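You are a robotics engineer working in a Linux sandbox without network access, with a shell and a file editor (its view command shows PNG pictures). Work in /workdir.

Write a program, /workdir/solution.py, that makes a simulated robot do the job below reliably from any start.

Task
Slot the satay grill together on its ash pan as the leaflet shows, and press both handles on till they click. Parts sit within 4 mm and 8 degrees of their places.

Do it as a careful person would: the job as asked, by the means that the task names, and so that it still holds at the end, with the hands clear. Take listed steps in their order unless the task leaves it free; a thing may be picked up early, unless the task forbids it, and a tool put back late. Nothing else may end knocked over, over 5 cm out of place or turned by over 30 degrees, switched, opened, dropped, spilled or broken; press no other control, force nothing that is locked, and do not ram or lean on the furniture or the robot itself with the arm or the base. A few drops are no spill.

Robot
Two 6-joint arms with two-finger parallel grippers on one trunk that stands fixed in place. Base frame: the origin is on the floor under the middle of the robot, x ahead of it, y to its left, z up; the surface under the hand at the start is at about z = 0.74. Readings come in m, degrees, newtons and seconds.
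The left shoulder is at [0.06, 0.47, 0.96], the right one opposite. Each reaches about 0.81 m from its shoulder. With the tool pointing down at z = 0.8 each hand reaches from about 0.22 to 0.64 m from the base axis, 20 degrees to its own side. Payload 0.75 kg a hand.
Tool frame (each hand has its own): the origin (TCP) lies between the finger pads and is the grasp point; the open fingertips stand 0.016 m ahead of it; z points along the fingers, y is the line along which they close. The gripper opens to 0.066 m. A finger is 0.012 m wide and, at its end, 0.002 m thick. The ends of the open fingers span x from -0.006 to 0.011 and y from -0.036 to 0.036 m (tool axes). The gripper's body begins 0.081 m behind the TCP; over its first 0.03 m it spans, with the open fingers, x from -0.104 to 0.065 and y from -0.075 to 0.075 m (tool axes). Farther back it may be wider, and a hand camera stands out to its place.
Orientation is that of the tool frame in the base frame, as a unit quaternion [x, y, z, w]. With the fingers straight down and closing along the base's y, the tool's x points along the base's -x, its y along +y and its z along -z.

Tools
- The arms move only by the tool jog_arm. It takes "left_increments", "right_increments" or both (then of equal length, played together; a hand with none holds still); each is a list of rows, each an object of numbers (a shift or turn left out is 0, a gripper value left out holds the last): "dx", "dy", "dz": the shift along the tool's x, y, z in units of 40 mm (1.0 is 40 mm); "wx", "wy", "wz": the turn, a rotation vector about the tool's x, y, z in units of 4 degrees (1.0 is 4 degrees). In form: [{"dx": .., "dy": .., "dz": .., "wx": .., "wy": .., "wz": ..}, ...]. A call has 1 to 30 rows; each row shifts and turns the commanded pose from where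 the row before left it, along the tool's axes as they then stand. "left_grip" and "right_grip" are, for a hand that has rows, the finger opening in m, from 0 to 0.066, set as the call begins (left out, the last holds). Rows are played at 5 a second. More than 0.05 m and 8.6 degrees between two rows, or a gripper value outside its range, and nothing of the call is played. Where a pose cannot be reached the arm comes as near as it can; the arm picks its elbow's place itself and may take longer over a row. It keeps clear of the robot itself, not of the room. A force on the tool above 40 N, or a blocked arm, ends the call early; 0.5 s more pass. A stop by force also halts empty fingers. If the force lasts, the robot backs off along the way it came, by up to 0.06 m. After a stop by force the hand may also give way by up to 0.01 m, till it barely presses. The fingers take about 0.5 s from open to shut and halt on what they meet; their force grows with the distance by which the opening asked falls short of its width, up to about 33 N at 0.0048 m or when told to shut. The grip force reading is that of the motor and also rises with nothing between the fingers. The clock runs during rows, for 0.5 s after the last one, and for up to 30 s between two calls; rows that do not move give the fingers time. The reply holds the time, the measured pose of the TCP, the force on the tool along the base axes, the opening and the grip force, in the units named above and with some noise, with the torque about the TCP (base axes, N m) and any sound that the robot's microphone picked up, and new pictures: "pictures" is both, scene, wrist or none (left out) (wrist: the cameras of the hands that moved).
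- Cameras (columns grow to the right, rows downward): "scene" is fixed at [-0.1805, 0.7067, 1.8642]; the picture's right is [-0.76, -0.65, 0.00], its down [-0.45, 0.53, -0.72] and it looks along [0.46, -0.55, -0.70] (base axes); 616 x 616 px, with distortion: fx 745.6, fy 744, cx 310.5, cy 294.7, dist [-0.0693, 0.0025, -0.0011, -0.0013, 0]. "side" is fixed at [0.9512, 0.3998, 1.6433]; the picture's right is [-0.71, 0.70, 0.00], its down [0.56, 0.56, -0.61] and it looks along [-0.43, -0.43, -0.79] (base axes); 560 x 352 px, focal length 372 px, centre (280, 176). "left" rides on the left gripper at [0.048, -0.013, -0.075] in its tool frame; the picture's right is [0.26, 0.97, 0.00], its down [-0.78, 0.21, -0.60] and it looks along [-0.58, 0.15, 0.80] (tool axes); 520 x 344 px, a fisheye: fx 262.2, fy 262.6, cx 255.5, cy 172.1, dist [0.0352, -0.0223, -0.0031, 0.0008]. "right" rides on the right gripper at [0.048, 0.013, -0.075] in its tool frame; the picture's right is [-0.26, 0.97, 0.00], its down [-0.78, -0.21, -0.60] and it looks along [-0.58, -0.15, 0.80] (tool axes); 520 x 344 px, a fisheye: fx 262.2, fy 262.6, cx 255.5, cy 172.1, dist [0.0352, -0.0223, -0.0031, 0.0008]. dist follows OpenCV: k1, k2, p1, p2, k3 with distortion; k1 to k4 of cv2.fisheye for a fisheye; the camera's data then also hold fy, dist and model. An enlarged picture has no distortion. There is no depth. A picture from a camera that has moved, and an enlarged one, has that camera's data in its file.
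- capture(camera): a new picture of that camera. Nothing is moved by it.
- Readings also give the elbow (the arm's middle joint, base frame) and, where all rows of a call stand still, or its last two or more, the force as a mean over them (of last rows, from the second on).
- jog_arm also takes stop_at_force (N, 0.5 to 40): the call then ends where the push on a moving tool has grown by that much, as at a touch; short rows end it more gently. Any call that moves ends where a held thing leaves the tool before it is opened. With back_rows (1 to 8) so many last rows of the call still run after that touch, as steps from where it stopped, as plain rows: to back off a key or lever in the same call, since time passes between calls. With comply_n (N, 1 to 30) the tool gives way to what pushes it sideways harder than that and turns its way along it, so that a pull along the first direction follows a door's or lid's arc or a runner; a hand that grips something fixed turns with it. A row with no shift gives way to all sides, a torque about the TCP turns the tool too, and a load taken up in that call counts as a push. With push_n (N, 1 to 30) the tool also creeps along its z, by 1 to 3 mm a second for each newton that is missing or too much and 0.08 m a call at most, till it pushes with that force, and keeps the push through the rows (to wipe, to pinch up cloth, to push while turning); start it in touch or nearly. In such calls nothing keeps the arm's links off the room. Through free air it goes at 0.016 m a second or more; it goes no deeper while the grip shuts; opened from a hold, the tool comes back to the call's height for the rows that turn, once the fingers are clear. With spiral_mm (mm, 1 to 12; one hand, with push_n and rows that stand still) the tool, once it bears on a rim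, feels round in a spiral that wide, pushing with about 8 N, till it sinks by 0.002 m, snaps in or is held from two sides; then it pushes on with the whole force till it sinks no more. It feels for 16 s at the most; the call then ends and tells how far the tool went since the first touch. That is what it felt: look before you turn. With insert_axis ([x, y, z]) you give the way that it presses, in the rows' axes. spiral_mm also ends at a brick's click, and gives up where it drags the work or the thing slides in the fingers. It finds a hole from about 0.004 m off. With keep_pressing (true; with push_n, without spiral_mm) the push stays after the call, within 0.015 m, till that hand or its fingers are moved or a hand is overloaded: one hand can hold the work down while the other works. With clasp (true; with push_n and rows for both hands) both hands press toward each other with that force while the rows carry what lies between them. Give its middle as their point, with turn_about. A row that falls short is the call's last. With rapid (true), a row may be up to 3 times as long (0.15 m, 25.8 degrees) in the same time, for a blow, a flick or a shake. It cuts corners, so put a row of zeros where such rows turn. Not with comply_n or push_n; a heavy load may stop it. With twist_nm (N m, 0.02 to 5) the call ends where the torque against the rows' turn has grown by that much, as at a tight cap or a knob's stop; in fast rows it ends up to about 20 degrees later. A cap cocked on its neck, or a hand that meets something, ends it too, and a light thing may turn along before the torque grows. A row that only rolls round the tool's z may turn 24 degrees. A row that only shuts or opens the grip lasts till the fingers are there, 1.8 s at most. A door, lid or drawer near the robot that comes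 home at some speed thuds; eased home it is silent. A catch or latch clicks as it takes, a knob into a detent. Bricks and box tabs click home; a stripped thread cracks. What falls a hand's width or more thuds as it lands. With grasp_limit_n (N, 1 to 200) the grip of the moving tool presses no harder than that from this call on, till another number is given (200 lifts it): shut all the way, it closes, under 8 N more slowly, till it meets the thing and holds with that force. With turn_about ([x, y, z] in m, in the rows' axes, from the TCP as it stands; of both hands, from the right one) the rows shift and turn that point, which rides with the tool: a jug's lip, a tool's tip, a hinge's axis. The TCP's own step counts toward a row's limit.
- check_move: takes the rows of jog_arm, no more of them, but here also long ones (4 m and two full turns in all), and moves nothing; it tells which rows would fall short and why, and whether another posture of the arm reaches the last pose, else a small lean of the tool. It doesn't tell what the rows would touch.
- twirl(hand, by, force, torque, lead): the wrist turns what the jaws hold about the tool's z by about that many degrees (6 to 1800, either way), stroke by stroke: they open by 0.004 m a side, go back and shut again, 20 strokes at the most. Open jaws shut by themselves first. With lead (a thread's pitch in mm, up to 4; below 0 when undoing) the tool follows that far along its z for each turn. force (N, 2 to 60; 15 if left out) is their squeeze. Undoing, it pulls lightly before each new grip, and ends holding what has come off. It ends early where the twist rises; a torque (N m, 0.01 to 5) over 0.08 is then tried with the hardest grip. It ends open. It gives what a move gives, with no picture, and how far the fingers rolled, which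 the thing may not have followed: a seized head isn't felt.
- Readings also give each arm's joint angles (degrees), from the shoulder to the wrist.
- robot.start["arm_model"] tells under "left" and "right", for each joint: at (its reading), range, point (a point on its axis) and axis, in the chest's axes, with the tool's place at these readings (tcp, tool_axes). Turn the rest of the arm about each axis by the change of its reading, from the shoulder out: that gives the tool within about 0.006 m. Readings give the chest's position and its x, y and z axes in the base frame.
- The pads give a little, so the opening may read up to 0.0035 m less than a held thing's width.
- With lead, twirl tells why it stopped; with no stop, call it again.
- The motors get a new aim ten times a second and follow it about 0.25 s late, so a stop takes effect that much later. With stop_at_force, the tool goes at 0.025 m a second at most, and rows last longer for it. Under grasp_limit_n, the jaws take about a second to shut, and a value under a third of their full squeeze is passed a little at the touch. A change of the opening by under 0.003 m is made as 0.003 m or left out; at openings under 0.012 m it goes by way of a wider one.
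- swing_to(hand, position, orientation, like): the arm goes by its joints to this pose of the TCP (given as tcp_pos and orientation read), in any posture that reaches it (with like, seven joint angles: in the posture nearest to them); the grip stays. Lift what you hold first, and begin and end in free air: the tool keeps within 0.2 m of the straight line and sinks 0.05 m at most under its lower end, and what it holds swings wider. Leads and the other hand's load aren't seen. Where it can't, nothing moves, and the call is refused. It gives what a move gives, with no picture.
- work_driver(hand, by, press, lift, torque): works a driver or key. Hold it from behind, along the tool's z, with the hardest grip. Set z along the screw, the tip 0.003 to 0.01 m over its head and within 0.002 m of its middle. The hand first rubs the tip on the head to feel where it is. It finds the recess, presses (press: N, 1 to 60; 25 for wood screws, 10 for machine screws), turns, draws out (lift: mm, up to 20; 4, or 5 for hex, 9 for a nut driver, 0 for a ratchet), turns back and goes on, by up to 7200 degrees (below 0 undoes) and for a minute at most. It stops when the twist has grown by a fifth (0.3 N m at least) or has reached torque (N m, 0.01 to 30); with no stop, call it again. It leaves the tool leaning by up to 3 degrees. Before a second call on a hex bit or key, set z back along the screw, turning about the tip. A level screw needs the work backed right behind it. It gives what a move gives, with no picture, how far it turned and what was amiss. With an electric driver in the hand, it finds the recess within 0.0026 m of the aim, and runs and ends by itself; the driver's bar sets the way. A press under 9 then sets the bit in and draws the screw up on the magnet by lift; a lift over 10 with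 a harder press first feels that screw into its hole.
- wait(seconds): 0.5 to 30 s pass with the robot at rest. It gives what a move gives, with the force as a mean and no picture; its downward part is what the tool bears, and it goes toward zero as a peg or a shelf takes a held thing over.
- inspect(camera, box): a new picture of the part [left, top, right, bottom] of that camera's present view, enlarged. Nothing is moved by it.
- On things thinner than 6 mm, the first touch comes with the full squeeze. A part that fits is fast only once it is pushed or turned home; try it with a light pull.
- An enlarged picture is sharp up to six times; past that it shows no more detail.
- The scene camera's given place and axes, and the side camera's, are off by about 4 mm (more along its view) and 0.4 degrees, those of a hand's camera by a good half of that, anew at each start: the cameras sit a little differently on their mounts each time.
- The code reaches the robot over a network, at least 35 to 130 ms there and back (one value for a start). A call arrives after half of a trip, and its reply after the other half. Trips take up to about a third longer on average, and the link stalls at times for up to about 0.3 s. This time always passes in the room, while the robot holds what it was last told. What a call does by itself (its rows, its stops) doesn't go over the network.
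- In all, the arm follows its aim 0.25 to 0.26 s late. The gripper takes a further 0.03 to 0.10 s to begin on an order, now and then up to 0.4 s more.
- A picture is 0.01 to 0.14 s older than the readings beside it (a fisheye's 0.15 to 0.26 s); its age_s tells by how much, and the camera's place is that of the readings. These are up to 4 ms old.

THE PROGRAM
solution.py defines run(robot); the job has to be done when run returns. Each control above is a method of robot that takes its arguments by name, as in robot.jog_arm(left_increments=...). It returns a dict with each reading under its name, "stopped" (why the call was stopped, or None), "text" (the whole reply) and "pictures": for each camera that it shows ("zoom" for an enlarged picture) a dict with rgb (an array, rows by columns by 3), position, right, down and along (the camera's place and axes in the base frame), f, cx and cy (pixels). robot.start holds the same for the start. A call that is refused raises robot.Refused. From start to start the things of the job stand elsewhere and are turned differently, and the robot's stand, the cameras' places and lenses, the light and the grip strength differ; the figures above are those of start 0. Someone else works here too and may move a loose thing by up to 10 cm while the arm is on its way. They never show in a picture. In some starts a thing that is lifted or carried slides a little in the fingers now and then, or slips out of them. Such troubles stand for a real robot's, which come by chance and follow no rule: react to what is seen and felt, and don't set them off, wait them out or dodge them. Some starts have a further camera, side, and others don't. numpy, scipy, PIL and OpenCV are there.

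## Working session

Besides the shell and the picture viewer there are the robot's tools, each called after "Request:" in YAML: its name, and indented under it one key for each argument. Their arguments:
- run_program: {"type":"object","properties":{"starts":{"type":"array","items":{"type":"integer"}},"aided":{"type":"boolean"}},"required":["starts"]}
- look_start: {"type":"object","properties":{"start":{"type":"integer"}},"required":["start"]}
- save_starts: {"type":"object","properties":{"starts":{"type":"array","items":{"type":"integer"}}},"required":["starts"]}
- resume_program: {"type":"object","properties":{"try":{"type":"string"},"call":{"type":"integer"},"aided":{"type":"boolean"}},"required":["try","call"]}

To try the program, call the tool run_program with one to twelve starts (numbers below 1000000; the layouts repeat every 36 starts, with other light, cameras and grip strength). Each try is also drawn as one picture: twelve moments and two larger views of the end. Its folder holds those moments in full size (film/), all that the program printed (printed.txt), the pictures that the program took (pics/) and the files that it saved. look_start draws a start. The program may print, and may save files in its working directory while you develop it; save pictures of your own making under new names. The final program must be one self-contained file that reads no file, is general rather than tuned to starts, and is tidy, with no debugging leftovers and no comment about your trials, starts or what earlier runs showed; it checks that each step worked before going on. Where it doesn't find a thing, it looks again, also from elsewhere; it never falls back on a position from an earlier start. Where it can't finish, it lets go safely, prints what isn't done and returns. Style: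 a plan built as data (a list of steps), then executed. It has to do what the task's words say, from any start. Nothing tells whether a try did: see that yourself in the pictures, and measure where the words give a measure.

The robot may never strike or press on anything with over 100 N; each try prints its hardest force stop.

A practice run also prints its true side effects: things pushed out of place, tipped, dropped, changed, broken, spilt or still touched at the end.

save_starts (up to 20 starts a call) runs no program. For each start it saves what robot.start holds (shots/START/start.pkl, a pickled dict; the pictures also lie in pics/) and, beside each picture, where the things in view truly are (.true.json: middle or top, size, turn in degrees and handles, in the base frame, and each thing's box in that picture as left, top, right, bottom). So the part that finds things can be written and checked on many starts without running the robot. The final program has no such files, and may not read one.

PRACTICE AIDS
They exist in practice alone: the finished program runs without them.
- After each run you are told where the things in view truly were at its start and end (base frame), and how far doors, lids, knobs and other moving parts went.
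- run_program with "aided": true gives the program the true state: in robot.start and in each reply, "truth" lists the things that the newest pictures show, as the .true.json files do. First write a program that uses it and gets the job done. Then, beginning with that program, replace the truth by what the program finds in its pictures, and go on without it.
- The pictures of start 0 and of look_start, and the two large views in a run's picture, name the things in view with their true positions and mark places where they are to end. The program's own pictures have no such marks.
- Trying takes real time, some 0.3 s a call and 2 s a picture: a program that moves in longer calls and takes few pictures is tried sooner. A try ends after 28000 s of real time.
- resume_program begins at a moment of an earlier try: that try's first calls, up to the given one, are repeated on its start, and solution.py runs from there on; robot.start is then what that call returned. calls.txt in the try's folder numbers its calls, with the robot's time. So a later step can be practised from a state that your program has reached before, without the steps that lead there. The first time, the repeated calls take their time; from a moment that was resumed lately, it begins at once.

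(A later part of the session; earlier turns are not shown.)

Request:
run_program:
  starts: [16,37,45,50,53,52,18,19,20,21,22,23]

```text
start 16: the program ran to its end; ended at 1389 s after 869 calls; force stops 1, the hardest at 40 N; side effects: none; picture: runs/024_start16/film.png
truly, at the start (base frame, m): end plate middle [0.44, 0.18, 0.802], turned -90.0 degrees; end plate middle [0.44, 0.32, 0.802], turned -90.0 degrees; dividing plate middle [0.44, 0.25, 0.781], turned -90.0 degrees; side plate middle [0.622, 0.265, 0.784], turned -90.0 degrees; side plate middle [0.562, 0.265, 0.784], turned -90.0 degrees; charcoal grate middle [0.619, -0.244, 0.773], turned 129.0 degrees; charcoal grate middle [0.639, -0.434, 0.769], turned -129.0 degrees; grill bar middle [0.444, -0.193, 0.754], turned -90.0 degrees; grill bar middle [0.421, -0.279, 0.754], turned 87.0 degrees; grill bar middle [0.336, -0.423, 0.751], turned -35.0 degrees; grill bar middle [0.444, -0.307, 0.754], turned -90.0 degrees; grill bar middle [0.536, -0.435, 0.754], turned 164.0 degrees; wooden handle middle [0.467, -0.373, 0.762], turned 151.0 degrees; wooden handle middle [0.485, -0.238, 0.762], turned -87.0 degrees; grill kitting board middle [0.51, -0.025, 0.753], turned -90.0 degrees; ash pan middle [0.525, -0.025, 0.76], turned -90.0 degrees
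truly, at the end (base frame, m): end plate middle [0.525, -0.125, 0.808], turned 90.0 degrees; end plate middle [0.526, 0.074, 0.808], turned 90.0 degrees; dividing plate middle [0.525, -0.025, 0.787], turned 90.0 degrees; side plate middle [0.478, -0.025, 0.806], turned -90.0 degrees; side plate middle [0.573, -0.025, 0.806], turned -90.0 degrees; charcoal grate middle [0.525, 0.024, 0.779], turned -90.0 degrees; charcoal grate middle [0.525, -0.076, 0.779], turned -90.0 degrees; grill bar middle [0.526, 0.011, 0.839], turned -90.0 degrees; grill bar middle [0.524, -0.061, 0.839], turned -90.0 degrees; grill bar middle [0.526, 0.047, 0.839], turned -90.0 degrees; grill bar middle [0.525, -0.097, 0.839], turned -90.0 degrees; grill bar middle [0.524, -0.025, 0.839], turned -90.0 degrees; wooden handle middle [0.526, 0.074, 0.856], turned -89.0 degrees; wooden handle middle [0.525, -0.125, 0.856], turned 90.0 degrees

start 37: the program ran to its end; ended at 1144 s after 693 calls; force stops 0; side effects: none; picture: runs/024_start37/film.png
truly, at the start (base frame, m): end plate middle [0.44, 0.18, 0.802], turned -90.0 degrees; end plate middle [0.44, 0.32, 0.802], turned -90.0 degrees; dividing plate middle [0.44, 0.25, 0.781], turned -90.0 degrees; side plate middle [0.622, 0.265, 0.784], turned -90.0 degrees; side plate middle [0.562, 0.265, 0.784], turned -90.0 degrees; charcoal grate middle [0.584, -0.23, 0.773], turned -70.0 degrees; charcoal grate middle [0.548, -0.408, 0.773], turned -2.0 degrees; grill bar middle [0.444, -0.193, 0.754], turned -90.0 degrees; grill bar middle [0.333, -0.402, 0.744], turned -179.0 degrees; grill bar middle [0.444, -0.269, 0.754], turned -90.0 degrees; grill bar middle [0.444, -0.307, 0.754], turned -90.0 degrees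; grill bar middle [0.623, -0.392, 0.754], turned 6.0 degrees; wooden handle middle [0.334, -0.294, 0.759], turned 71.0 degrees; wooden handle middle [0.408, -0.433, 0.762], turned 175.0 degrees; grill kitting board middle [0.51, -0.025, 0.753], turned -90.0 degrees; ash pan middle [0.525, -0.025, 0.76], turned -90.0 degrees
truly, at the end (base frame, m): end plate middle [0.525, -0.125, 0.808], turned 90.0 degrees; end plate middle [0.526, 0.075, 0.808], turned 90.0 degrees; dividing plate middle [0.525, -0.026, 0.787], turned -90.0 degrees; side plate middle [0.478, -0.026, 0.806], turned -90.0 degrees; side plate middle [0.573, -0.026, 0.806], turned -90.0 degrees; charcoal grate middle [0.526, 0.025, 0.779], turned -90.0 degrees; charcoal grate middle [0.526, -0.075, 0.779], turned -90.0 degrees; grill bar middle [0.526, 0.046, 0.839], turned 90.0 degrees; grill bar middle [0.524, -0.098, 0.839], turned -90.0 degrees; grill bar middle [0.525, -0.026, 0.839], turned 90.0 degrees; grill bar middle [0.525, 0.011, 0.839], turned -90.0 degrees; grill bar middle [0.526, -0.061, 0.839], turned -90.0 degrees; wooden handle middle [0.526, 0.075, 0.856], turned -91.0 degrees; wooden handle middle [0.525, -0.126, 0.856], turned -90.0 degrees

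start 45: the program ran to its end; ended at 1161 s after 730 calls; force stops 0; side effects: none; picture: runs/024_start45/film.png
truly, at the start (base frame, m): end plate middle [0.44, 0.18, 0.802], turned -90.0 degrees; end plate middle [0.44, 0.32, 0.802], turned -90.0 degrees; dividing plate middle [0.44, 0.25, 0.781], turned -90.0 degrees; side plate middle [0.622, 0.265, 0.784], turned -90.0 degrees; side plate middle [0.562, 0.265, 0.784], turned -90.0 degrees; charcoal grate middle [0.588, -0.286, 0.773], turned 93.0 degrees; charcoal grate middle [0.637, -0.455, 0.769], turned 53.0 degrees; grill bar middle [0.444, -0.193, 0.754], turned -90.0 degrees; grill bar middle [0.435, -0.443, 0.754], turned -129.0 degrees; grill bar middle [0.333, -0.257, 0.744], turned -5.0 degrees; grill bar middle [0.344, -0.452, 0.744], turned -176.0 degrees; grill bar middle [0.439, -0.306, 0.754], turned 98.0 degrees; wooden handle middle [0.686, -0.29, 0.759], turned 64.0 degrees; wooden handle middle [0.58, -0.197, 0.762], turned 114.0 degrees; grill kitting board middle [0.51, -0.025, 0.753], turned -90.0 degrees; ash pan middle [0.525, -0.025, 0.76], turned -90.0 degrees
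truly, at the end (base frame, m): end plate middle [0.525, -0.125, 0.808], turned 90.0 degrees; end plate middle [0.525, 0.075, 0.808], turned 90.0 degrees; dividing plate middle [0.525, -0.025, 0.787], turned 90.0 degrees; side plate middle [0.478, -0.025, 0.806], turned -90.0 degrees; side plate middle [0.572, -0.025, 0.806], turned -90.0 degrees; charcoal grate middle [0.524, -0.076, 0.779], turned 90.0 degrees; charcoal grate middle [0.525, 0.026, 0.779], turned 90.0 degrees; grill bar middle [0.527, 0.047, 0.839], turned 90.0 degrees; grill bar middle [0.525, 0.011, 0.839], turned -90.0 degrees; grill bar middle [0.524, -0.097, 0.839], turned -37.0 degrees; grill bar middle [0.524, -0.061, 0.839], turned 90.0 degrees; grill bar middle [0.524, -0.025, 0.839], turned -90.0 degrees; wooden handle middle [0.525, 0.075, 0.856], turned -90.0 degrees; wooden handle middle [0.525, -0.125, 0.856], turned 90.0 degrees

start 50: the program ran to its end; ended at 1395 s after 845 calls; force stops 1, the hardest at 40 N; side effects: none; picture: runs/024_start50/film.png
truly, at the start (base frame, m): end plate middle [0.44, 0.18, 0.802], turned -90.0 degrees; end plate middle [0.44, 0.32, 0.802], turned -90.0 degrees; dividing plate middle [0.44, 0.25, 0.781], turned -90.0 degrees; side plate middle [0.622, 0.265, 0.784], turned -90.0 degrees; side plate middle [0.562, 0.265, 0.784], turned -90.0 degrees; charcoal grate middle [0.598, -0.24, 0.773], turned -90.0 degrees; charcoal grate middle [0.598, -0.37, 0.773], turned -90.0 degrees; grill bar middle [0.444, -0.193, 0.754], turned -90.0 degrees; grill bar middle [0.341, -0.336, 0.751], turned 15.0 degrees; grill bar middle [0.595, -0.166, 0.754], turned 92.0 degrees; grill bar middle [0.426, -0.238, 0.754],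 turned 88.0 degrees; grill bar middle [0.534, -0.276, 0.754], turned -2.0 degrees; wooden handle middle [0.511, -0.393, 0.762], turned 25.0 degrees; wooden handle middle [0.666, -0.427, 0.762], turned 0.0 degrees; grill kitting board middle [0.51, -0.025, 0.753], turned -90.0 degrees; ash pan middle [0.525, -0.025, 0.76], turned -90.0 degrees
truly, at the end (base frame, m): end plate middle [0.525, 0.075, 0.808], turned 90.0 degrees; end plate middle [0.526, -0.125, 0.808], turned -90.0 degrees; dividing plate middle [0.526, -0.025, 0.787], turned -90.0 degrees; side plate middle [0.479, -0.025, 0.806], turned -90.0 degrees; side plate middle [0.573, -0.025, 0.806], turned -90.0 degrees; charcoal grate middle [0.526, 0.025, 0.779], turned -91.0 degrees; charcoal grate middle [0.527, -0.075, 0.779], turned -90.0 degrees; grill bar middle [0.525, 0.047, 0.839], turned 90.0 degrees; grill bar middle [0.526, -0.06, 0.839], turned 90.0 degrees; grill bar middle [0.526, -0.096, 0.839], turned -90.0 degrees; grill bar middle [0.525, -0.024, 0.839], turned -90.0 degrees; grill bar middle [0.524, 0.012, 0.839], turned -90.0 degrees; wooden handle middle [0.526, -0.125, 0.856], turned -89.0 degrees; wooden handle middle [0.525, 0.075, 0.856], turned -91.0 degrees; green work t-shirt middle [0.693, 0.542, 0.784], its own corners (two of the hem, then the upper outer ends) [[0.787, 0.55, 0.743], [0.683, 0.524, 0.742], [0.774, 0.671, 0.752], [0.762, 0.483, 0.741]], the middle of its top edge [0.583, 0.574, 0.745], 12% lying open

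start 53: the program ran to its end; ended at 1245 s after 830 calls; force stops 0; side effects: none; picture: runs/024_start53/film.png
truly, at the start (base frame, m): end plate middle [0.44, 0.18, 0.802], turned -90.0 degrees; end plate middle [0.44, 0.32, 0.802], turned -90.0 degrees; dividing plate middle [0.44, 0.25, 0.781], turned -90.0 degrees; side plate middle [0.622, 0.265, 0.784], turned -90.0 degrees; side plate middle [0.562, 0.265, 0.784], turned -90.0 degrees; charcoal grate middle [0.598, -0.24, 0.773], turned -90.0 degrees; charcoal grate middle [0.598, -0.37, 0.773], turned -90.0 degrees; grill bar middle [0.444, -0.193, 0.754], turned -90.0 degrees; grill bar middle [0.341, -0.256, 0.751], turned -23.0 degrees; grill bar middle [0.444, -0.269, 0.754], turned -90.0 degrees; grill bar middle [0.576, -0.458, 0.753], turned 72.0 degrees; grill bar middle [0.444, -0.345, 0.754], turned -90.0 degrees; wooden handle middle [0.366, -0.467, 0.759], turned -52.0 degrees; wooden handle middle [0.316, -0.375, 0.751], turned -178.0 degrees; grill kitting board middle [0.51, -0.025, 0.753], turned -90.0 degrees; ash pan middle [0.525, -0.025, 0.76], turned -90.0 degrees
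truly, at the end (base frame, m): end plate middle [0.526, 0.075, 0.808], turned 90.0 degrees; end plate middle [0.525, -0.125, 0.808], turned -90.0 degrees; dividing plate middle [0.526, -0.025, 0.787], turned -90.0 degrees; side plate middle [0.479, -0.025, 0.806], turned -90.0 degrees; side plate middle [0.573, -0.025, 0.806], turned -90.0 degrees; charcoal grate middle [0.526, 0.024, 0.779], turned -90.0 degrees; charcoal grate middle [0.526, -0.075, 0.779], turned -90.0 degrees; grill bar middle [0.527, 0.046, 0.839], turned -90.0 degrees; grill bar middle [0.526, -0.061, 0.839], turned 90.0 degrees; grill bar middle [0.526, -0.025, 0.839], turned 90.0 degrees; grill bar middle [0.525, -0.098, 0.839], turned -90.0 degrees; grill bar middle [0.526, 0.01, 0.839], turned -90.0 degrees; wooden handle middle [0.525, -0.125, 0.856], turned 91.0 degrees; wooden handle middle [0.526, 0.075, 0.856], turned 91.0 degrees

start 52: the program ran to its end; ended at 1125 s after 703 calls; force stops 0; side effects: none; picture: runs/024_start52/film.png
truly, at the start (base frame, m): end plate middle [0.44, 0.18, 0.802], turned -90.0 degrees; end plate middle [0.44, 0.32, 0.802], turned -90.0 degrees; dividing plate middle [0.44, 0.25, 0.781], turned -90.0 degrees; side plate middle [0.622, 0.265, 0.784], turned -90.0 degrees; side plate middle [0.562, 0.265, 0.784], turned -90.0 degrees; charcoal grate middle [0.619, -0.244, 0.773], turned 129.0 degrees; charcoal grate middle [0.639, -0.434, 0.769], turned -129.0 degrees; grill bar middle [0.444, -0.193, 0.754], turned -90.0 degrees; grill bar middle [0.421, -0.279, 0.754], turned 88.0 degrees; grill bar middle [0.336, -0.422, 0.751], turned -35.0 degrees; grill bar middle [0.444, -0.307, 0.754], turned -90.0 degrees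; grill bar middle [0.536, -0.435, 0.754], turned 164.0 degrees; wooden handle middle [0.467, -0.373, 0.762], turned 151.0 degrees; wooden handle middle [0.485, -0.238, 0.762], turned -86.0 degrees; grill kitting board middle [0.51, -0.025, 0.753], turned -90.0 degrees; ash pan middle [0.525, -0.025, 0.76], turned -90.0 degrees
truly, at the end (base frame, m): end plate middle [0.525, -0.125, 0.808], turned 90.0 degrees; end plate middle [0.525, 0.075, 0.808], turned 90.0 degrees; dividing plate middle [0.526, -0.025, 0.787], turned 90.0 degrees; side plate middle [0.478, -0.025, 0.806], turned -90.0 degrees; side plate middle [0.572, -0.025, 0.806], turned -90.0 degrees; charcoal grate middle [0.526, 0.025, 0.779], turned 90.0 degrees; charcoal grate middle [0.525, -0.075, 0.779], turned -90.0 degrees; grill bar middle [0.526, 0.011, 0.839], turned -90.0 degrees; grill bar middle [0.525, -0.061, 0.839], turned -90.0 degrees; grill bar middle [0.525, 0.047, 0.839], turned -90.0 degrees; grill bar middle [0.525, -0.097, 0.839], turned 90.0 degrees; grill bar middle [0.525, -0.025, 0.839], turned -90.0 degrees; wooden handle middle [0.525, 0.075, 0.856], turned 90.0 degrees; wooden handle middle [0.525, -0.125, 0.856], turned -90.0 degrees

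start 18: the program ran to its end; ended at 1090 s after 681 calls; force stops 0; side effects: none; picture: runs/024_start18/film.png
truly, at the start (base frame, m): end plate middle [0.44, 0.18, 0.802], turned -90.0 degrees; end plate middle [0.44, 0.32, 0.802], turned -90.0 degrees; dividing plate middle [0.44, 0.25, 0.781], turned -90.0 degrees; side plate middle [0.622, 0.265, 0.784], turned -90.0 degrees; side plate middle [0.562, 0.265, 0.784], turned -90.0 degrees; charcoal grate middle [0.634, -0.225, 0.773], turned -100.0 degrees; charcoal grate middle [0.608, -0.442, 0.773], turned -35.0 degrees; grill bar middle [0.444, -0.193, 0.754], turned -90.0 degrees; grill bar middle [0.482, -0.298, 0.754], turned -92.0 degrees; grill bar middle [0.326, -0.359, 0.744], turned -175.0 degrees; grill bar middle [0.338, -0.17, 0.744], turned -2.0 degrees; grill bar middle [0.378, -0.448, 0.754], turned -90.0 degrees; wooden handle middle [0.523, -0.247, 0.762], turned 124.0 degrees; wooden handle middle [0.399, -0.397, 0.762], turned 101.0 degrees; grill kitting board middle [0.51, -0.025, 0.753], turned -90.0 degrees; ash pan middle [0.525, -0.025, 0.76], turned -90.0 degrees
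truly, at the end (base frame, m): end plate middle [0.525, -0.124, 0.808], turned 90.0 degrees; end plate middle [0.525, 0.075, 0.808], turned 90.0 degrees; dividing plate middle [0.525, -0.024, 0.787], turned -90.0 degrees; side plate middle [0.478, -0.024, 0.806], turned -90.0 degrees; side plate middle [0.572, -0.024, 0.806], turned -90.0 degrees; charcoal grate middle [0.526, 0.026, 0.779], turned -90.0 degrees; charcoal grate middle [0.526, -0.073, 0.779], turned -90.0 degrees; grill bar middle [0.525, 0.048, 0.839], turned 90.0 degrees; grill bar middle [0.525, 0.012, 0.839], turned -90.0 degrees; grill bar middle [0.525, -0.06, 0.839], turned -90.0 degrees; grill bar middle [0.525, -0.097, 0.839], turned -90.0 degrees; grill bar middle [0.526, -0.024, 0.839], turned 90.0 degrees; wooden handle middle [0.525, 0.074, 0.856], turned 89.0 degrees; wooden handle middle [0.525, -0.124, 0.856], turned -90.0 degrees

start 19: the program ran to its end; ended at 1034 s after 666 calls; force stops 0; side effects: none; picture: runs/024_start19/film.png
truly, at the start (base frame, m): end plate middle [0.44, 0.18, 0.802], turned -90.0 degrees; end plate middle [0.44, 0.32, 0.802], turned -90.0 degrees; dividing plate middle [0.44, 0.25, 0.781], turned -90.0 degrees; side plate middle [0.622, 0.265, 0.784], turned -90.0 degrees; side plate middle [0.562, 0.265, 0.784], turned -90.0 degrees; charcoal grate middle [0.598, -0.24, 0.773], turned -90.0 degrees; charcoal grate middle [0.662, -0.382, 0.773], turned -50.0 degrees; grill bar middle [0.444, -0.193, 0.754], turned -90.0 degrees; grill bar middle [0.373, -0.228, 0.754], turned 104.0 degrees; grill bar middle [0.328, -0.347, 0.744], turned -177.0 degrees; grill bar middle [0.528, -0.297, 0.754], turned -177.0 degrees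; grill bar middle [0.444, -0.345, 0.754], turned -90.0 degrees; wooden handle middle [0.487, -0.438, 0.762], turned -143.0 degrees; wooden handle middle [0.429, -0.393, 0.762], turned -3.0 degrees; grill kitting board middle [0.51, -0.025, 0.753], turned -90.0 degrees; ash pan middle [0.525, -0.025, 0.76], turned -90.0 degrees
truly, at the end (base frame, m): end plate middle [0.525, 0.074, 0.808], turned 90.0 degrees; end plate middle [0.524, -0.125, 0.808], turned -90.0 degrees; dividing plate middle [0.525, -0.025, 0.787], turned -90.0 degrees; side plate middle [0.478, -0.025, 0.806], turned -90.0 degrees; side plate middle [0.572, -0.025, 0.806], turned -90.0 degrees; charcoal grate middle [0.524, -0.075, 0.779], turned -90.0 degrees; charcoal grate middle [0.525, 0.025, 0.779], turned 90.0 degrees; grill bar middle [0.525, -0.061, 0.839], turned -90.0 degrees; grill bar middle [0.524, 0.01, 0.839], turned 90.0 degrees; grill bar middle [0.525, -0.097, 0.839], turned -90.0 degrees; grill bar middle [0.524, -0.025, 0.839], turned 90.0 degrees; grill bar middle [0.525, 0.047, 0.839], turned -90.0 degrees; wooden handle middle [0.525, 0.073, 0.856], turned 90.0 degrees; wooden handle middle [0.524, -0.125, 0.856], turned -90.0 degrees; green work t-shirt middle [0.693, 0.542, 0.784], its own corners (two of the hem, then the upper outer ends) [[0.787, 0.55, 0.743], [0.683, 0.524, 0.742], [0.774, 0.671, 0.752], [0.762, 0.483, 0.741]], the middle of its top edge [0.583, 0.574, 0.745], 12% lying open

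start 20: the program ran to its end; ended at 1193 s after 756 calls; force stops 0; side effects: none; picture: runs/024_start20/film.png
truly, at the start (base frame, m): end plate middle [0.44, 0.18, 0.802], turned -90.0 degrees; end plate middle [0.44, 0.32, 0.802], turned -90.0 degrees; dividing plate middle [0.44, 0.25, 0.781], turned -90.0 degrees; side plate middle [0.622, 0.265, 0.784], turned -90.0 degrees; side plate middle [0.562, 0.265, 0.784], turned -90.0 degrees; charcoal grate middle [0.621, -0.24, 0.773], turned 99.0 degrees; charcoal grate middle [0.653, -0.37, 0.773], turned 9.0 degrees; grill bar middle [0.349, -0.163, 0.754], turned -42.0 degrees; grill bar middle [0.498, -0.214, 0.754], turned 52.0 degrees; grill bar middle [0.446, -0.463, 0.753], turned 1.0 degrees; grill bar middle [0.444, -0.307, 0.754], turned -90.0 degrees; grill bar middle [0.371, -0.376, 0.754], turned -128.0 degrees; wooden handle middle [0.335, -0.467, 0.758], turned 156.0 degrees; wooden handle middle [0.63, -0.486, 0.751], turned -57.0 degrees; grill kitting board middle [0.51, -0.025, 0.753], turned -90.0 degrees; ash pan middle [0.525, -0.025, 0.76], turned -90.0 degrees
truly, at the end (base frame, m): end plate middle [0.526, 0.075, 0.808], turned 90.0 degrees; end plate middle [0.525, -0.125, 0.808], turned -90.0 degrees; dividing plate middle [0.525, -0.025, 0.787], turned 90.0 degrees; side plate middle [0.478, -0.025, 0.806], turned -90.0 degrees; side plate middle [0.573, -0.025, 0.806], turned -90.0 degrees; charcoal grate middle [0.525, 0.025, 0.779], turned 90.0 degrees; charcoal grate middle [0.526, -0.075, 0.779], turned 90.0 degrees; grill bar middle [0.525, -0.061, 0.839], turned 90.0 degrees; grill bar middle [0.526, -0.097, 0.839], turned -90.0 degrees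; grill bar middle [0.526, 0.047, 0.839], turned -90.0 degrees; grill bar middle [0.525, -0.026, 0.839], turned 90.0 degrees; grill bar middle [0.526, 0.011, 0.839], turned -90.0 degrees; wooden handle middle [0.525, -0.124, 0.856], turned -90.0 degrees; wooden handle middle [0.526, 0.075, 0.856], turned 91.0 degrees

start 21: the program ran to its end; ended at 1165 s after 732 calls; force stops 0; side effects: none; picture: runs/024_start21/film.png
truly, at the start (base frame, m): end plate middle [0.44, 0.13, 0.802], turned -90.0 degrees; end plate middle [0.44, 0.27, 0.802], turned -90.0 degrees; dividing plate middle [0.44, 0.2, 0.781], turned -90.0 degrees; side plate middle [0.622, 0.215, 0.784], turned -90.0 degrees; side plate middle [0.562, 0.215, 0.784], turned -90.0 degrees; charcoal grate middle [0.625, -0.266, 0.773], turned -170.0 degrees; charcoal grate middle [0.603, -0.489, 0.773], turned -91.0 degrees; grill bar middle [0.4, -0.275, 0.754], turned -12.0 degrees; grill bar middle [0.632, -0.401, 0.754], turned 73.0 degrees; grill bar middle [0.421, -0.434, 0.754], turned 152.0 degrees; grill bar middle [0.444, -0.357, 0.754], turned -90.0 degrees; grill bar middle [0.549, -0.275, 0.754], turned 179.0 degrees; wooden handle middle [0.501, -0.45, 0.762], turned -112.0 degrees; wooden handle middle [0.336, -0.459, 0.759], turned 130.0 degrees; grill kitting board middle [0.51, -0.075, 0.753], turned -90.0 degrees; ash pan middle [0.525, -0.075, 0.76], turned -90.0 degrees
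truly, at the end (base frame, m): end plate middle [0.525, 0.024, 0.808], turned -90.0 degrees; end plate middle [0.525, -0.175, 0.808], turned -90.0 degrees; dividing plate middle [0.525, -0.075, 0.787], turned 90.0 degrees; side plate middle [0.478, -0.075, 0.806], turned -90.0 degrees; side plate middle [0.572, -0.075, 0.806], turned -90.0 degrees; charcoal grate middle [0.523, -0.026, 0.779], turned -90.0 degrees; charcoal grate middle [0.524, -0.125, 0.779], turned -90.0 degrees; grill bar middle [0.524, -0.112, 0.839], turned -90.0 degrees; grill bar middle [0.526, -0.147, 0.839], turned 90.0 degrees; grill bar middle [0.524, -0.075, 0.839], turned -90.0 degrees; grill bar middle [0.526, -0.004, 0.839], turned 90.0 degrees; grill bar middle [0.524, -0.039, 0.839], turned 90.0 degrees; wooden handle middle [0.525, -0.175, 0.856], turned 91.0 degrees; wooden handle middle [0.525, 0.024, 0.856], turned -90.0 degrees; green work t-shirt middle [0.693, 0.493, 0.784], its own corners (two of the hem, then the upper outer ends) [[0.787, 0.501, 0.743], [0.683, 0.475, 0.742], [0.774, 0.621, 0.752], [0.762, 0.433, 0.741]], the middle of its top edge [0.583, 0.525, 0.745], 12% lying open

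start 22: the program ran to its end; ended at 1092 s after 729 calls; force stops 0; side effects: none; picture: runs/024_start22/film.png
truly, at the start (base frame, m): end plate middle [0.49, 0.13, 0.802], turned -90.0 degrees; end plate middle [0.49, 0.27, 0.802], turned -90.0 degrees; dividing plate middle [0.49, 0.2, 0.781], turned -90.0 degrees; side plate middle [0.672, 0.215, 0.784], turned -90.0 degrees; side plate middle [0.612, 0.215, 0.784], turned -90.0 degrees; charcoal grate middle [0.648, -0.29, 0.773], turned -90.0 degrees; charcoal grate middle [0.669, -0.467, 0.773], turned -37.0 degrees; grill bar middle [0.494, -0.243, 0.754], turned -90.0 degrees; grill bar middle [0.425, -0.5, 0.754], turned -170.0 degrees; grill bar middle [0.507, -0.318, 0.754], turned 73.0 degrees; grill bar middle [0.519, -0.478, 0.754], turned -109.0 degrees; grill bar middle [0.494, -0.395, 0.754], turned -90.0 degrees; wooden handle middle [0.403, -0.284, 0.762], turned 8.0 degrees; wooden handle middle [0.616, -0.37, 0.762], turned 73.0 degrees; ash pan middle [0.575, -0.075, 0.76], turned -90.0 degrees; grill kitting board middle [0.56, -0.075, 0.753], turned -90.0 degrees
truly, at the end (base frame, m): end plate middle [0.53, 0.024, 0.808], turned -85.0 degrees; end plate middle [0.546, -0.175, 0.808], turned 94.0 degrees; dividing plate middle [0.538, -0.075, 0.787], turned 94.0 degrees; side plate middle [0.491, -0.078, 0.806], turned -85.0 degrees; side plate middle [0.586, -0.072, 0.806], turned -85.0 degrees; charcoal grate middle [0.534, -0.026, 0.779], turned 94.0 degrees; charcoal grate middle [0.541, -0.125, 0.779], turned -86.0 degrees; grill bar middle [0.545, -0.147, 0.839], turned -86.0 degrees; grill bar middle [0.534, -0.003, 0.839], turned -86.0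 degrees; grill bar middle [0.536, -0.04, 0.839], turned -86.0 degrees; grill bar middle [0.542, -0.111, 0.839], turned 94.0 degrees; grill bar middle [0.538, -0.075, 0.839], turned 94.0 degrees; wooden handle middle [0.546, -0.175, 0.856], turned -85.0 degrees; wooden handle middle [0.53, 0.024, 0.856], turned 95.0 degrees

start 23: the program ran to its end; ended at 1188 s after 750 calls; force stops 0; side effects: none; picture: runs/024_start23/film.png
truly, at the start (base frame, m): end plate middle [0.44, 0.18, 0.802], turned -90.0 degrees; end plate middle [0.44, 0.32, 0.802], turned -90.0 degrees; dividing plate middle [0.44, 0.25, 0.781], turned -90.0 degrees; side plate middle [0.622, 0.265, 0.784], turned -90.0 degrees; side plate middle [0.562, 0.265, 0.784], turned -90.0 degrees; charcoal grate middle [0.618, -0.225, 0.773], turned 164.0 degrees; charcoal grate middle [0.639, -0.42, 0.773], turned 21.0 degrees; grill bar middle [0.397, -0.194, 0.754], turned -65.0 degrees; grill bar middle [0.514, -0.445, 0.754], turned 175.0 degrees; grill bar middle [0.444, -0.269, 0.754], turned -90.0 degrees; grill bar middle [0.335, -0.329, 0.744], turned 108.0 degrees; grill bar middle [0.394, -0.448, 0.754], turned 7.0 degrees; wooden handle middle [0.449, -0.441, 0.762], turned -5.0 degrees; wooden handle middle [0.337, -0.469, 0.752], turned -139.0 degrees; grill kitting board middle [0.51, -0.025, 0.753], turned -90.0 degrees; ash pan middle [0.525, -0.025, 0.76], turned -90.0 degrees
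truly, at the end (base frame, m): end plate middle [0.525, -0.126, 0.808], turned 90.0 degrees; end plate middle [0.526, 0.074, 0.808], turned 90.0 degrees; dividing plate middle [0.526, -0.026, 0.787], turned 90.0 degrees; side plate middle [0.478, -0.025, 0.806], turned -90.0 degrees; side plate middle [0.573, -0.026, 0.806], turned -90.0 degrees; charcoal grate middle [0.526, 0.024, 0.779], turned -90.0 degrees; charcoal grate middle [0.525, -0.076, 0.779], turned 90.0 degrees; grill bar middle [0.526, -0.061, 0.839], turned -90.0 degrees; grill bar middle [0.527, 0.01, 0.839], turned -90.0 degrees; grill bar middle [0.526, 0.047, 0.839], turned -90.0 degrees; grill bar middle [0.525, -0.098, 0.839], turned -164.0 degrees; grill bar middle [0.525, -0.026, 0.839], turned 90.0 degrees; wooden handle middle [0.525, -0.126, 0.856], turned -90.0 degrees; wooden handle middle [0.526, 0.074, 0.856], turned 91.0 degrees
```

```bash
cd /workdir; cat dev/q.sh; echo; dev/q.sh 024 170
```

```text
#!/bin/bash
# troubles of runs: dev/q.sh 017
for d in /workdir/runs/$1*; do echo "== $(basename $d)"; grep -a 'TROUBLE\|REPLY\|LOST\|Error\|Trouble\|BOARD\|Not in\|grill is\|forget' $d/printed.txt | grep -av "REPLY \['heard: snap'\]" | sed 's/ [0-9]*s\]/]/; s/; the commanded.*//; s/(the readings.*//' | uniq -c | tr -s ' ' | cut -c1-${2:-130}; done

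== 024_start16
 1 [361] REPLY ['stopped in row 6 (right hand): the held thing left the tool
 1 [361] TROUBLE the grate slipped out of the right hand
 1 [373] REPLY ['stopped in row 8 (right hand): the held thing left the tool
 1 [373] TROUBLE the grate slipped out of the right hand
 1 [481] TROUBLE the left grate does not go in
 1 [482] REPLY ['stopped in row 11 (right hand): the force on the tool passed its limit at 40 N 
 1 [492] LOST grate
 1 [591] REPLY ['stopped in row 6 (right hand): the held thing left the tool
 1 [591] TROUBLE the bar slipped out of the right hand
 1 The grill is together and both handles have clicked.
== 024_start18
 1 [322] REPLY ['stopped in row 6 (right hand): the held thing left the tool
 1 [322] TROUBLE the grate slipped out of the right hand
 1 The grill is together and both handles have clicked.
== 024_start19
 1 The grill is together and both handles have clicked.
== 024_start20
 1 [606] LOST handle
 1 The grill is together and both handles have clicked.
== 024_start21
 1 [452] REPLY ['stopped in row 6 (right hand): the held thing left the tool
 1 [452] TROUBLE the bar slipped out of the right hand
 1 [459] LOST bar
 1 The grill is together and both handles have clicked.
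== 024_start22
 1 [245] BOARD AT [-37.16 -1.21 -0. 0.01 0. 4.56] [91, 125, 618, 617, 612]
 1 The grill is together and both handles have clicked.
== 024_start23
 1 [152] TROUBLE the end plate has slid in the fingers
 1 [458] LOST bar
 1 The grill is together and both handles have clicked.
== 024_start37
 9 [691] TROUBLE the grate cannot be brought to its place
 1 Trouble: the grate cannot be brought to its place
 1 Not in place: left grate
== 024_start45
 1 The grill is together and both handles have clicked.
== 024_start50
 1 [300] TROUBLE the far side plate does not go in
 1 [301] REPLY ['stopped in row 9 (right hand): the arm was blocked
 1 [341] REPLY ['stopped in row 14 (right hand): the force on the tool passed its limit at 40 N 
 1 [596] TROUBLE the bar has moved
 1 [746] LOST handle
 1 The grill is together and both handles have clicked.
== 024_start52
 1 The grill is together and both handles have clicked.
== 024_start53
 1 [396] TROUBLE the grate has slid in the fingers
 1 [536] TROUBLE the bar has moved
 1 [547] LOST bar
 1 [565] TROUBLE the right hand does not get hold of the bar
 1 [622] LOST bar
 1 [643] TROUBLE the right hand does not get hold of the bar
 1 The grill is together and both handles have clicked.
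```

```bash
cd /workdir; grep -a AUDIT runs/02[1-4]*/printed.txt | sed -E 's/runs\///; s/\/printed.txt:\[[^]]*\] AUDIT//' | awk '{n=NF; if ($(n-3)>2.0 || $(n-1)>3 || $(n-4)<0.55) print}'; echo; cat dev/l.sh; dev/l.sh 024_start16 400 495 'travel\|aim\|glide' 170
```

```text
021_start12 inner left bar 40 0.73 2.4 mm 2.0 deg
021_start12 inner right bar 36 0.74 2.5 mm 0.6 deg
021_start4 left grate 14 0.45 1.2 mm 0.1 deg
021_start5 dividing plate 27 0.48 0.6 mm 0.3 deg
021_start9 right grate 23 0.74 2.3 mm 0.2 deg
022_start0 dividing plate 18 0.48 0.1 mm 0.4 deg
022_start15 dividing plate 34 0.43 0.9 mm 0.4 deg
022_start3 left grate 25 0.5 0.9 mm 0.5 deg
022_start40 left grate 20 0.52 0.7 mm 0.2 deg
022_start40 outer right bar 46 0.7 2.1 mm 0.1 deg
022_start6 right grate 22 0.72 2.2 mm 0.4 deg
022_start6 left grate 20 0.52 1.5 mm 0.6 deg
022_start7 dividing plate 39 0.42 0.7 mm 0.1 deg
022_start7 left grate 32 0.53 0.5 mm 0.9 deg
022_start7 outer left bar 39 0.81 2.3 mm 1.3 deg
023_start38 dividing plate 11 0.44 0.9 mm 0.3 deg
023_start39 left grate 18 0.52 0.5 mm 0.4 deg
023_start41 left grate 13 0.46 2.0 mm 1.0 deg
023_start42 left grate 23 0.51 1.8 mm 0.6 deg
023_start48 left grate 26 0.49 1.5 mm 0.7 deg
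023_start49 left grate 14 0.52 1.1 mm 0.6 deg
024_start16 dividing plate 17 0.54 0.6 mm 0.3 deg
024_start16 inner left bar 22 0.53 0.6 mm 2.7 deg
024_start18 right grate 15 0.83 2.3 mm 0.2 deg
024_start19 outer left bar 37 0.75 0.5 mm 3.3 deg
024_start20 inner left bar 45 0.71 0.4 mm 3.1 deg
024_start21 right grate 28 0.65 2.3 mm 0.7 deg
024_start21 left grate 9 0.7 2.8 mm 0.2 deg
024_start21 middle bar 45 0.74 1.6 mm 3.7 deg
024_start21 inner right bar 52 0.79 1.6 mm 3.6 deg
024_start21 outer right bar 41 0.74 0.3 mm 3.8 deg
024_start23 dividing plate 23 0.49 0.5 mm 0.3 deg
024_start23 left grate 26 0.52 0.3 mm 0.7 deg
024_start37 dividing plate 28 0.5 0.8 mm 0.2 deg
024_start37 right grate 16 0.51 1.4 mm 0.6 deg
024_start37 left grate 23 0.34 1.8 mm 0.5 deg
024_start37 inner left bar 50 0.74 0.4 mm 3.6 deg
024_start50 left grate 20 0.54 0.8 mm 0.9 deg

#!/bin/bash
# dev/l.sh run from to [exclude] : log lines between call numbers
grep -a '^\[' /workdir/runs/$1/printed.txt | awk -v a=$2 -v b=$3 '{n=substr($1,2)+0} n>=a&&n<=b' | grep -av "${4:-zzz}" | sed 's/\[(.*trim.*//; s/stopped in row \([0-9]*\).*\] \[/STOP \1 [/; s/stopped in row.*/STOP/; s/ [0-9]*s\]/]/' | tr -s ' ' | cut -c1-${5:-150}
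[400] see grate 70 0.97 [ 1.12 -1.11 -0.16 -0.1 0.15 0.03] 
[404] grasp right grate 3.8 [ 0.09 0.32 0.37 -0.04 -0.18 -0.14]
[405] way directly 5.6 r#0 c5.6 lean45 at(-12,50) w4/25 s574 n1
[413] see grate 100 0.86 [-0.06 -0.03 0. -0.11 -0.04 -0.15] 
[414] line [-0.45 -1.35 0.3 -0.09 0.35 0.06]
[415] down 78 [-1.47 -2.56 82.56 -0.44 -0.53 -0.12] [9.8, 7.4, 5.3]
[416] down 78 [-2.18 -3.2 80.29 -0.92 -0.72 0.08] [10.4, 7.0, 4.3]
[417] down 78 [-3.5 -4.15 80.7 -0.81 -0.88 -0.04] [3.6, 0.6, 3.3]
[423] see grate 99 0.83 [-0.28 -0.2 1.53 -0.23 0.67 -0.1 ] 
[424] line [ 0.18 -0.38 -2.15 -0.04 0.24 -0.25]
[425] down 78 [-4.56 -1.47 80.1 -0.11 0.11 -0.45] [4.8, 2.8, 1.3]
[426] down 69 [-4.81 -0.13 68.57 0.08 0.25 -0.14] [-3.2, -3.7, 1.1]
[427] down 66 [ 4.42 -3.13 81.22 -1.12 -1.24 0.13] [-3.5, -5.2, 7.9]
[428] down 66 [ 6.24 -2.84 79.22 -1.31 -1.43 0.37] [-13.3, -10.4, 4.4]
[429] down 66 [ 6.41 -3.59 79.64 -1.47 -1.3 0.22] [7.8, 5.0, 8.2]
[435] see grate 95 0.83 [-0.91 -0.01 1.17 -0.11 0.87 -0.07] 
[436] line [ 0.01 -0.94 1.23 0.13 -0.07 -0.1 ]
[437] down 78 [-3.15 -0.88 79.35 -0.02 -0.18 -0.36] [3.7, 3.0, 1.6]
[438] down 69 [-3.26 0. 69.68 0.09 -0.12 -0.05] [2.4, 1.2, 1.9]
[439] down 66 [ 5.24 -4.19 81.84 -1.15 -1.2 -0.05] [0.1, -1.8, 8.3]
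[440] down 66 [ 5.78 -4.31 79.13 -1.62 -1.19 0.18] [-8.1, -5.7, 7.1]
[441] down 66 [ 5.28 -6.5 78.87 -1.69 -1.38 -0.02] [2.3, 1.2, 7.2]
[447] see grate 97 0.82 [-1.1 -0.02 0.63 0. 1.43 0.01] 
[448] line [-1.39 -1.22 -3.99 0.28 0.13 -0.46]
[449] line [-0.39 -0.79 -0.62 0. 0.08 0.09]
[450] down 78 [-4.55 -0.59 78.83 -0.12 0.01 0.12] [3.5, 2.0, 1.6]
[451] down 69 [-4.2 -0.73 69.89 -0.08 -0.02 0.04] [4.7, 1.3, 1.7]
[452] down 66 [ 3.98 -3.06 80.49 -1.03 -1.04 -0.08] [-3.7, -3.8, 8.4]
[453] down 66 [ 5.42 -4.31 78.65 -1.54 -1.26 0.24] [4.8, 2.4, 7.6]
[454] down 66 [ 5.51 -4.89 78.08 -1.5 -1.36 0.15] [4.2, 2.4, 7.3]
[460] see grate 95 0.79 [-1.04 0.14 0.73 0.14 1.12 0.02] 
[461] line [-1.22 -1.21 -1.91 0.16 0.12 0.09]
[462] line [-1.76 -0.33 -4.41 0.5 0.38 -0.25]
[463] line [ 0.68 -0.85 -0.17 0.13 0.11 -0.13]
[464] down 78 [-3.51 -0.59 80.23 -0.09 0.02 -0.15] [4.3, 2.4, 1.7]
[465] down 78 [-4.95 0.11 70.49 0.31 0.27 -0.15] [-0.2, 0.6, -2.2]
[466] down 69 [-5.14 1.24 66.93 0.58 0.42 0. ] [-10.5, -7.8, 1.0]
[467] down 66 [ 0.11 0.71 63.71 0.48 0.41 0.22] [-16.3, -12.0, -0.1]
[468] down 55 [ 2.43 -0.07 55.8 0.05 -0.14 0.17] [5.3, 3.8, 0.5]
[473] see grate 56 0.77 [-0.01 0.07 -0.01 0.11 0.05 0.03] 
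[474] down 34 [ 0.08 -0.98 36.53 0.03 0.15 0.02] [3.7, 1.9, 1.5]
[475] down 34 [-0.58 2.29 29.21 0.36 0.31 0.19] [-16.7, -11.1, 0.1]
[476] down 16 [-0.2 0.75 14.97 0.07 0.15 0.04] [-8.6, -4.9, 1.9]
[477] down -2 [ 1.5 0.5 4.82 -0.19 -0.34 -0.06] [-12.2, -10.8, 6.1]
[479] down -2 [ 2.74 -2.23 5. -0.39 -0.79 -0.17] [1.7, 1.2, 7.0]
[480] down -2 [ 2.5 -2.4 4.99 -0.48 -0.76 -0.19] [-7.9, -6.0, 6.2]
[481] TROUBLE the left grate does not go in
[482] REPLY ['STOP 11 [7.9, 4.7, -0.4]
[482] way directly 1.4 r#2 c1.4 lean49 at(-12,45) w4/32 s394 n9
[488] see grate 83 0.88 [-0.47 -0.17 -0.23 0.02 1.01 0.09] 
[489] down 8 [ 1.5 0.81 7.25 0.13 -0.14 -0.08] [-0.8, 1.5, 0.4]
[490] down -2 [ 1.74 0.73 -0.46 0.16 -0.07 0.03] [-7.7, -5.3, 4.3]
[492] LOST grate
```

```bash
cd /workdir; dev/l.sh 024_start50 222 345 'travel\|aim\|glide' 150
```

```text
[223] see side plate 102 0.89 [ 6.88 -0.03 -6.02 0.05 -9.22 -0.04] 
[227] grasp right side plate 2.8 [ 0.27 -0.58 -0.8 0.1 0.22 0.39]
[229] way directly 6.4 r#4 c6.4 lean50 at(-18,56) w3/31 s565 n3
[237] see side plate 132 0.88 [ 1.03 0.6 0.08 0.53 -0.07 0.19] 
[238] line [ 0.52 -2.52 3.04 -0.29 -0.19 -0.1 ]
[239] line [0.04 0.24 0.15 0.02 0.19 0.09]
[240] down 53 [-1.12 -6.09 52.61 -0.06 0.46 -0.21] [4.9, 2.2, 1.2]
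[241] down 40 [ 1.17 -6.16 47.02 -0.39 -0.27 -0.19] [4.1, 2.0, 4.8]
[242] down 40 [-0.25 -5.57 40.18 0.33 0.01 -0.65] [-0.3, -1.5, 3.3]
[243] down 28 [ 0.97 -5.93 33.65 0.4 -0.46 -1.1 ] [8.7, 2.4, 4.3]
[245] down 28 [ 0.57 -5.94 31.17 0.29 -0.17 -1.03] [16.4, 8.4, -8.0]
[247] down 28 [ 3.07 -6.81 35.49 0.12 -0.72 -1.16] [-13.6, -5.1, 5.1]
[253] see side plate 122 0.88 [-0.75 1.19 -0.66 1.25 0.88 0.68] 
[254] down 28 [ 3.21 -3.77 33.46 0.84 -0.67 -0.54] [22.4, 12.4, -7.7]
[255] down 28 [ 2.73 -3.52 31.52 0.9 -0.31 -0.65] [11.6, 6.2, -7.4]
[256] down 28 [ 2.56 -3.5 29.06 0.74 -0.26 -0.77] [23.0, 12.2, -7.2]
[257] down 21 [ 2.68 -3.98 28.35 0.77 -0.55 -0.87] [-7.4, -5.4, 5.4]
[258] down 21 [ 2.86 -3.68 26.77 0.87 -0.39 -0.62] [19.4, 8.3, -6.0]
[259] down 21 [ 3.11 -3.5 25.56 0.86 -0.39 -1.01] [11.3, 6.2, -7.2]
[265] see side plate 112 0.87 [ 1.44 1.1 0.04 1.04 -1.78 0.98] 
[266] down 28 [ 4.06 -2.19 29. 1.15 -0.28 -0.51] [22.9, 12.4, -9.3]
[267] down 21 [ 3.59 -3.21 26.64 0.88 -0.65 -0.91] [5.2, 2.1, 3.3]
[268] down 21 [ 3.15 -3.18 26.37 0.86 -0.18 -0.67] [7.2, 2.4, -6.8]
[269] down 21 [ 3.07 -3.33 25.66 1.02 -0.33 -0.7 ] [8.3, 4.7, -6.4]
[275] see side plate 122 0.89 [ 1.44 -1.2 0.59 -1.27 -1.54 -0.24] 
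[276] down 28 [ 2.07 -3.33 33.11 0.86 0.01 -0.39] [14.9, 8.1, -7.0]
[277] down 28 [ 4.05 -3.67 31.01 0.85 -0.28 -0.52] [13.6, 8.7, -8.8]
[279] down 28 [ 4.21 -3.82 31.23 0.78 -0.22 -0.71] [21.1, 11.4, -8.4]
[285] see side plate 125 0.9 [-4.19 1.17 -1.07 1.25 4.26 0.56] 
[286] down 40 [ 4.13 -1.8 39.91 0.84 0.21 0.15] [21.8, 12.5, -8.6]
[287] down 28 [ 4.02 -3.73 34.03 1.04 -0.54 -0.56] [4.0, 2.1, 4.6]
[288] down 28 [ 4.35 -3.71 34.48 0.82 -0.52 -0.56] [10.0, 6.5, -7.1]
[289] down 28 [ 4.79 -3.63 34.07 0.88 -0.63 -0.63] [23.9, 13.8, -6.5]
[295] see side plate 123 0.89 [-0.74 0.19 -0.54 0.19 1.05 0.17] 
[296] down 40 [ 5.18 -1.06 40.44 0.68 0.04 0.4 ] [14.9, 9.6, -9.5]
[297] down 28 [ 4.77 -2.83 35.32 1.02 -0.46 -0.45] [0.6, 0.5, 2.4]
[298] down 28 [ 4.12 -3.55 33.71 0.76 -0.53 -0.51] [20.8, 11.1, -6.4]
[299] down 28 [ 3.66 -3.55 33.65 0.76 -0.46 -0.8 ] [22.5, 11.8, -7.9]
[300] TROUBLE the far side plate does not go in
[301] REPLY ['STOP 9 [-3.3, -1.1, -2.8]
[301] way directly 8.2 r#5 c8.2 lean53 at(-19,57) w3/31 s573 n5
[306] see side plate 135 0.86 [-0.61 -2.15 -0.12 -2.09 0.95 -2.14] 
[308] down 40 [ 5. 3.25 54.08 -0.07 -1. -0.3 ] [-13.5, -4.5, 11.6]
[309] down 40 [ 7.04 2.34 54.09 -0.37 -1.41 -0.39] [0.7, 0.9, 13.2]
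[310] down 40 [ 5.33 2.14 54.19 -0.17 -1.32 -0.37] [11.9, 6.7, 14.2]
[316] see side plate 148 0.91 [-3.32 -0.14 -0.39 -0.13 3.59 -0.12] 
[317] line [-1.65 0.41 -4.89 0.54 0.45 0.04]
[318] line [ 0.64 1.44 -5.75 0.78 -0.33 -0.67]
[319] line [-1.82 -0.08 -4.72 0.08 0.59 -0.03]
[320] line [-0.84 -0.18 -4.38 0.21 0.39 0.11]
[321] line [ 0.09 1.73 -5.49 0.37 0.27 0.08]
[322] down 53 [-0.79 1.63 50.79 -0.02 -0.03 0. ] [-9.1, -5.2, 0.9]
[323] down 40 [-0.29 0.87 41.16 -0.23 -0.02 0.04] [5.4, 0.6, 1.0]
[324] down 28 [-1.7 0.4 27.49 -0.37 0.28 -0.11] [-16.1, -9.2, 2.9]
[325] down 14 [ 2.36 0.07 24.29 -0.64 -0.55 0.26] [-5.9, -4.7, 7.9]
[327] down 14 [ 1.92 -0.91 22.93 -0.51 -0.98 0.01] [-21.9, -13.0, 7.5]
[329] down 14 [ 0.45 -0.69 21.17 -0.51 -0.89 0.05] [0.4, -2.3, 5.7]
[335] see side plate 111 0.83 [ 1.47 -0.44 0.11 -0.55 -2.03 -0.02] 
[336] down 14 [ 0.97 0.16 20.2 -0.8 -0.6 0.18] [-19.1, -9.7, 3.9]
[338] down 14 [ 1.94 -0.44 20.32 -0.53 -1.25 0.08] [2.7, -1.9, 5.5]
[340] down 14 [ 0.49 -0.52 19.25 -0.57 -0.86 0.22] [-21.5, -12.3, 6.6]
[341] REPLY ['STOP 14 [-15.1, -5.8, -1.8]
```

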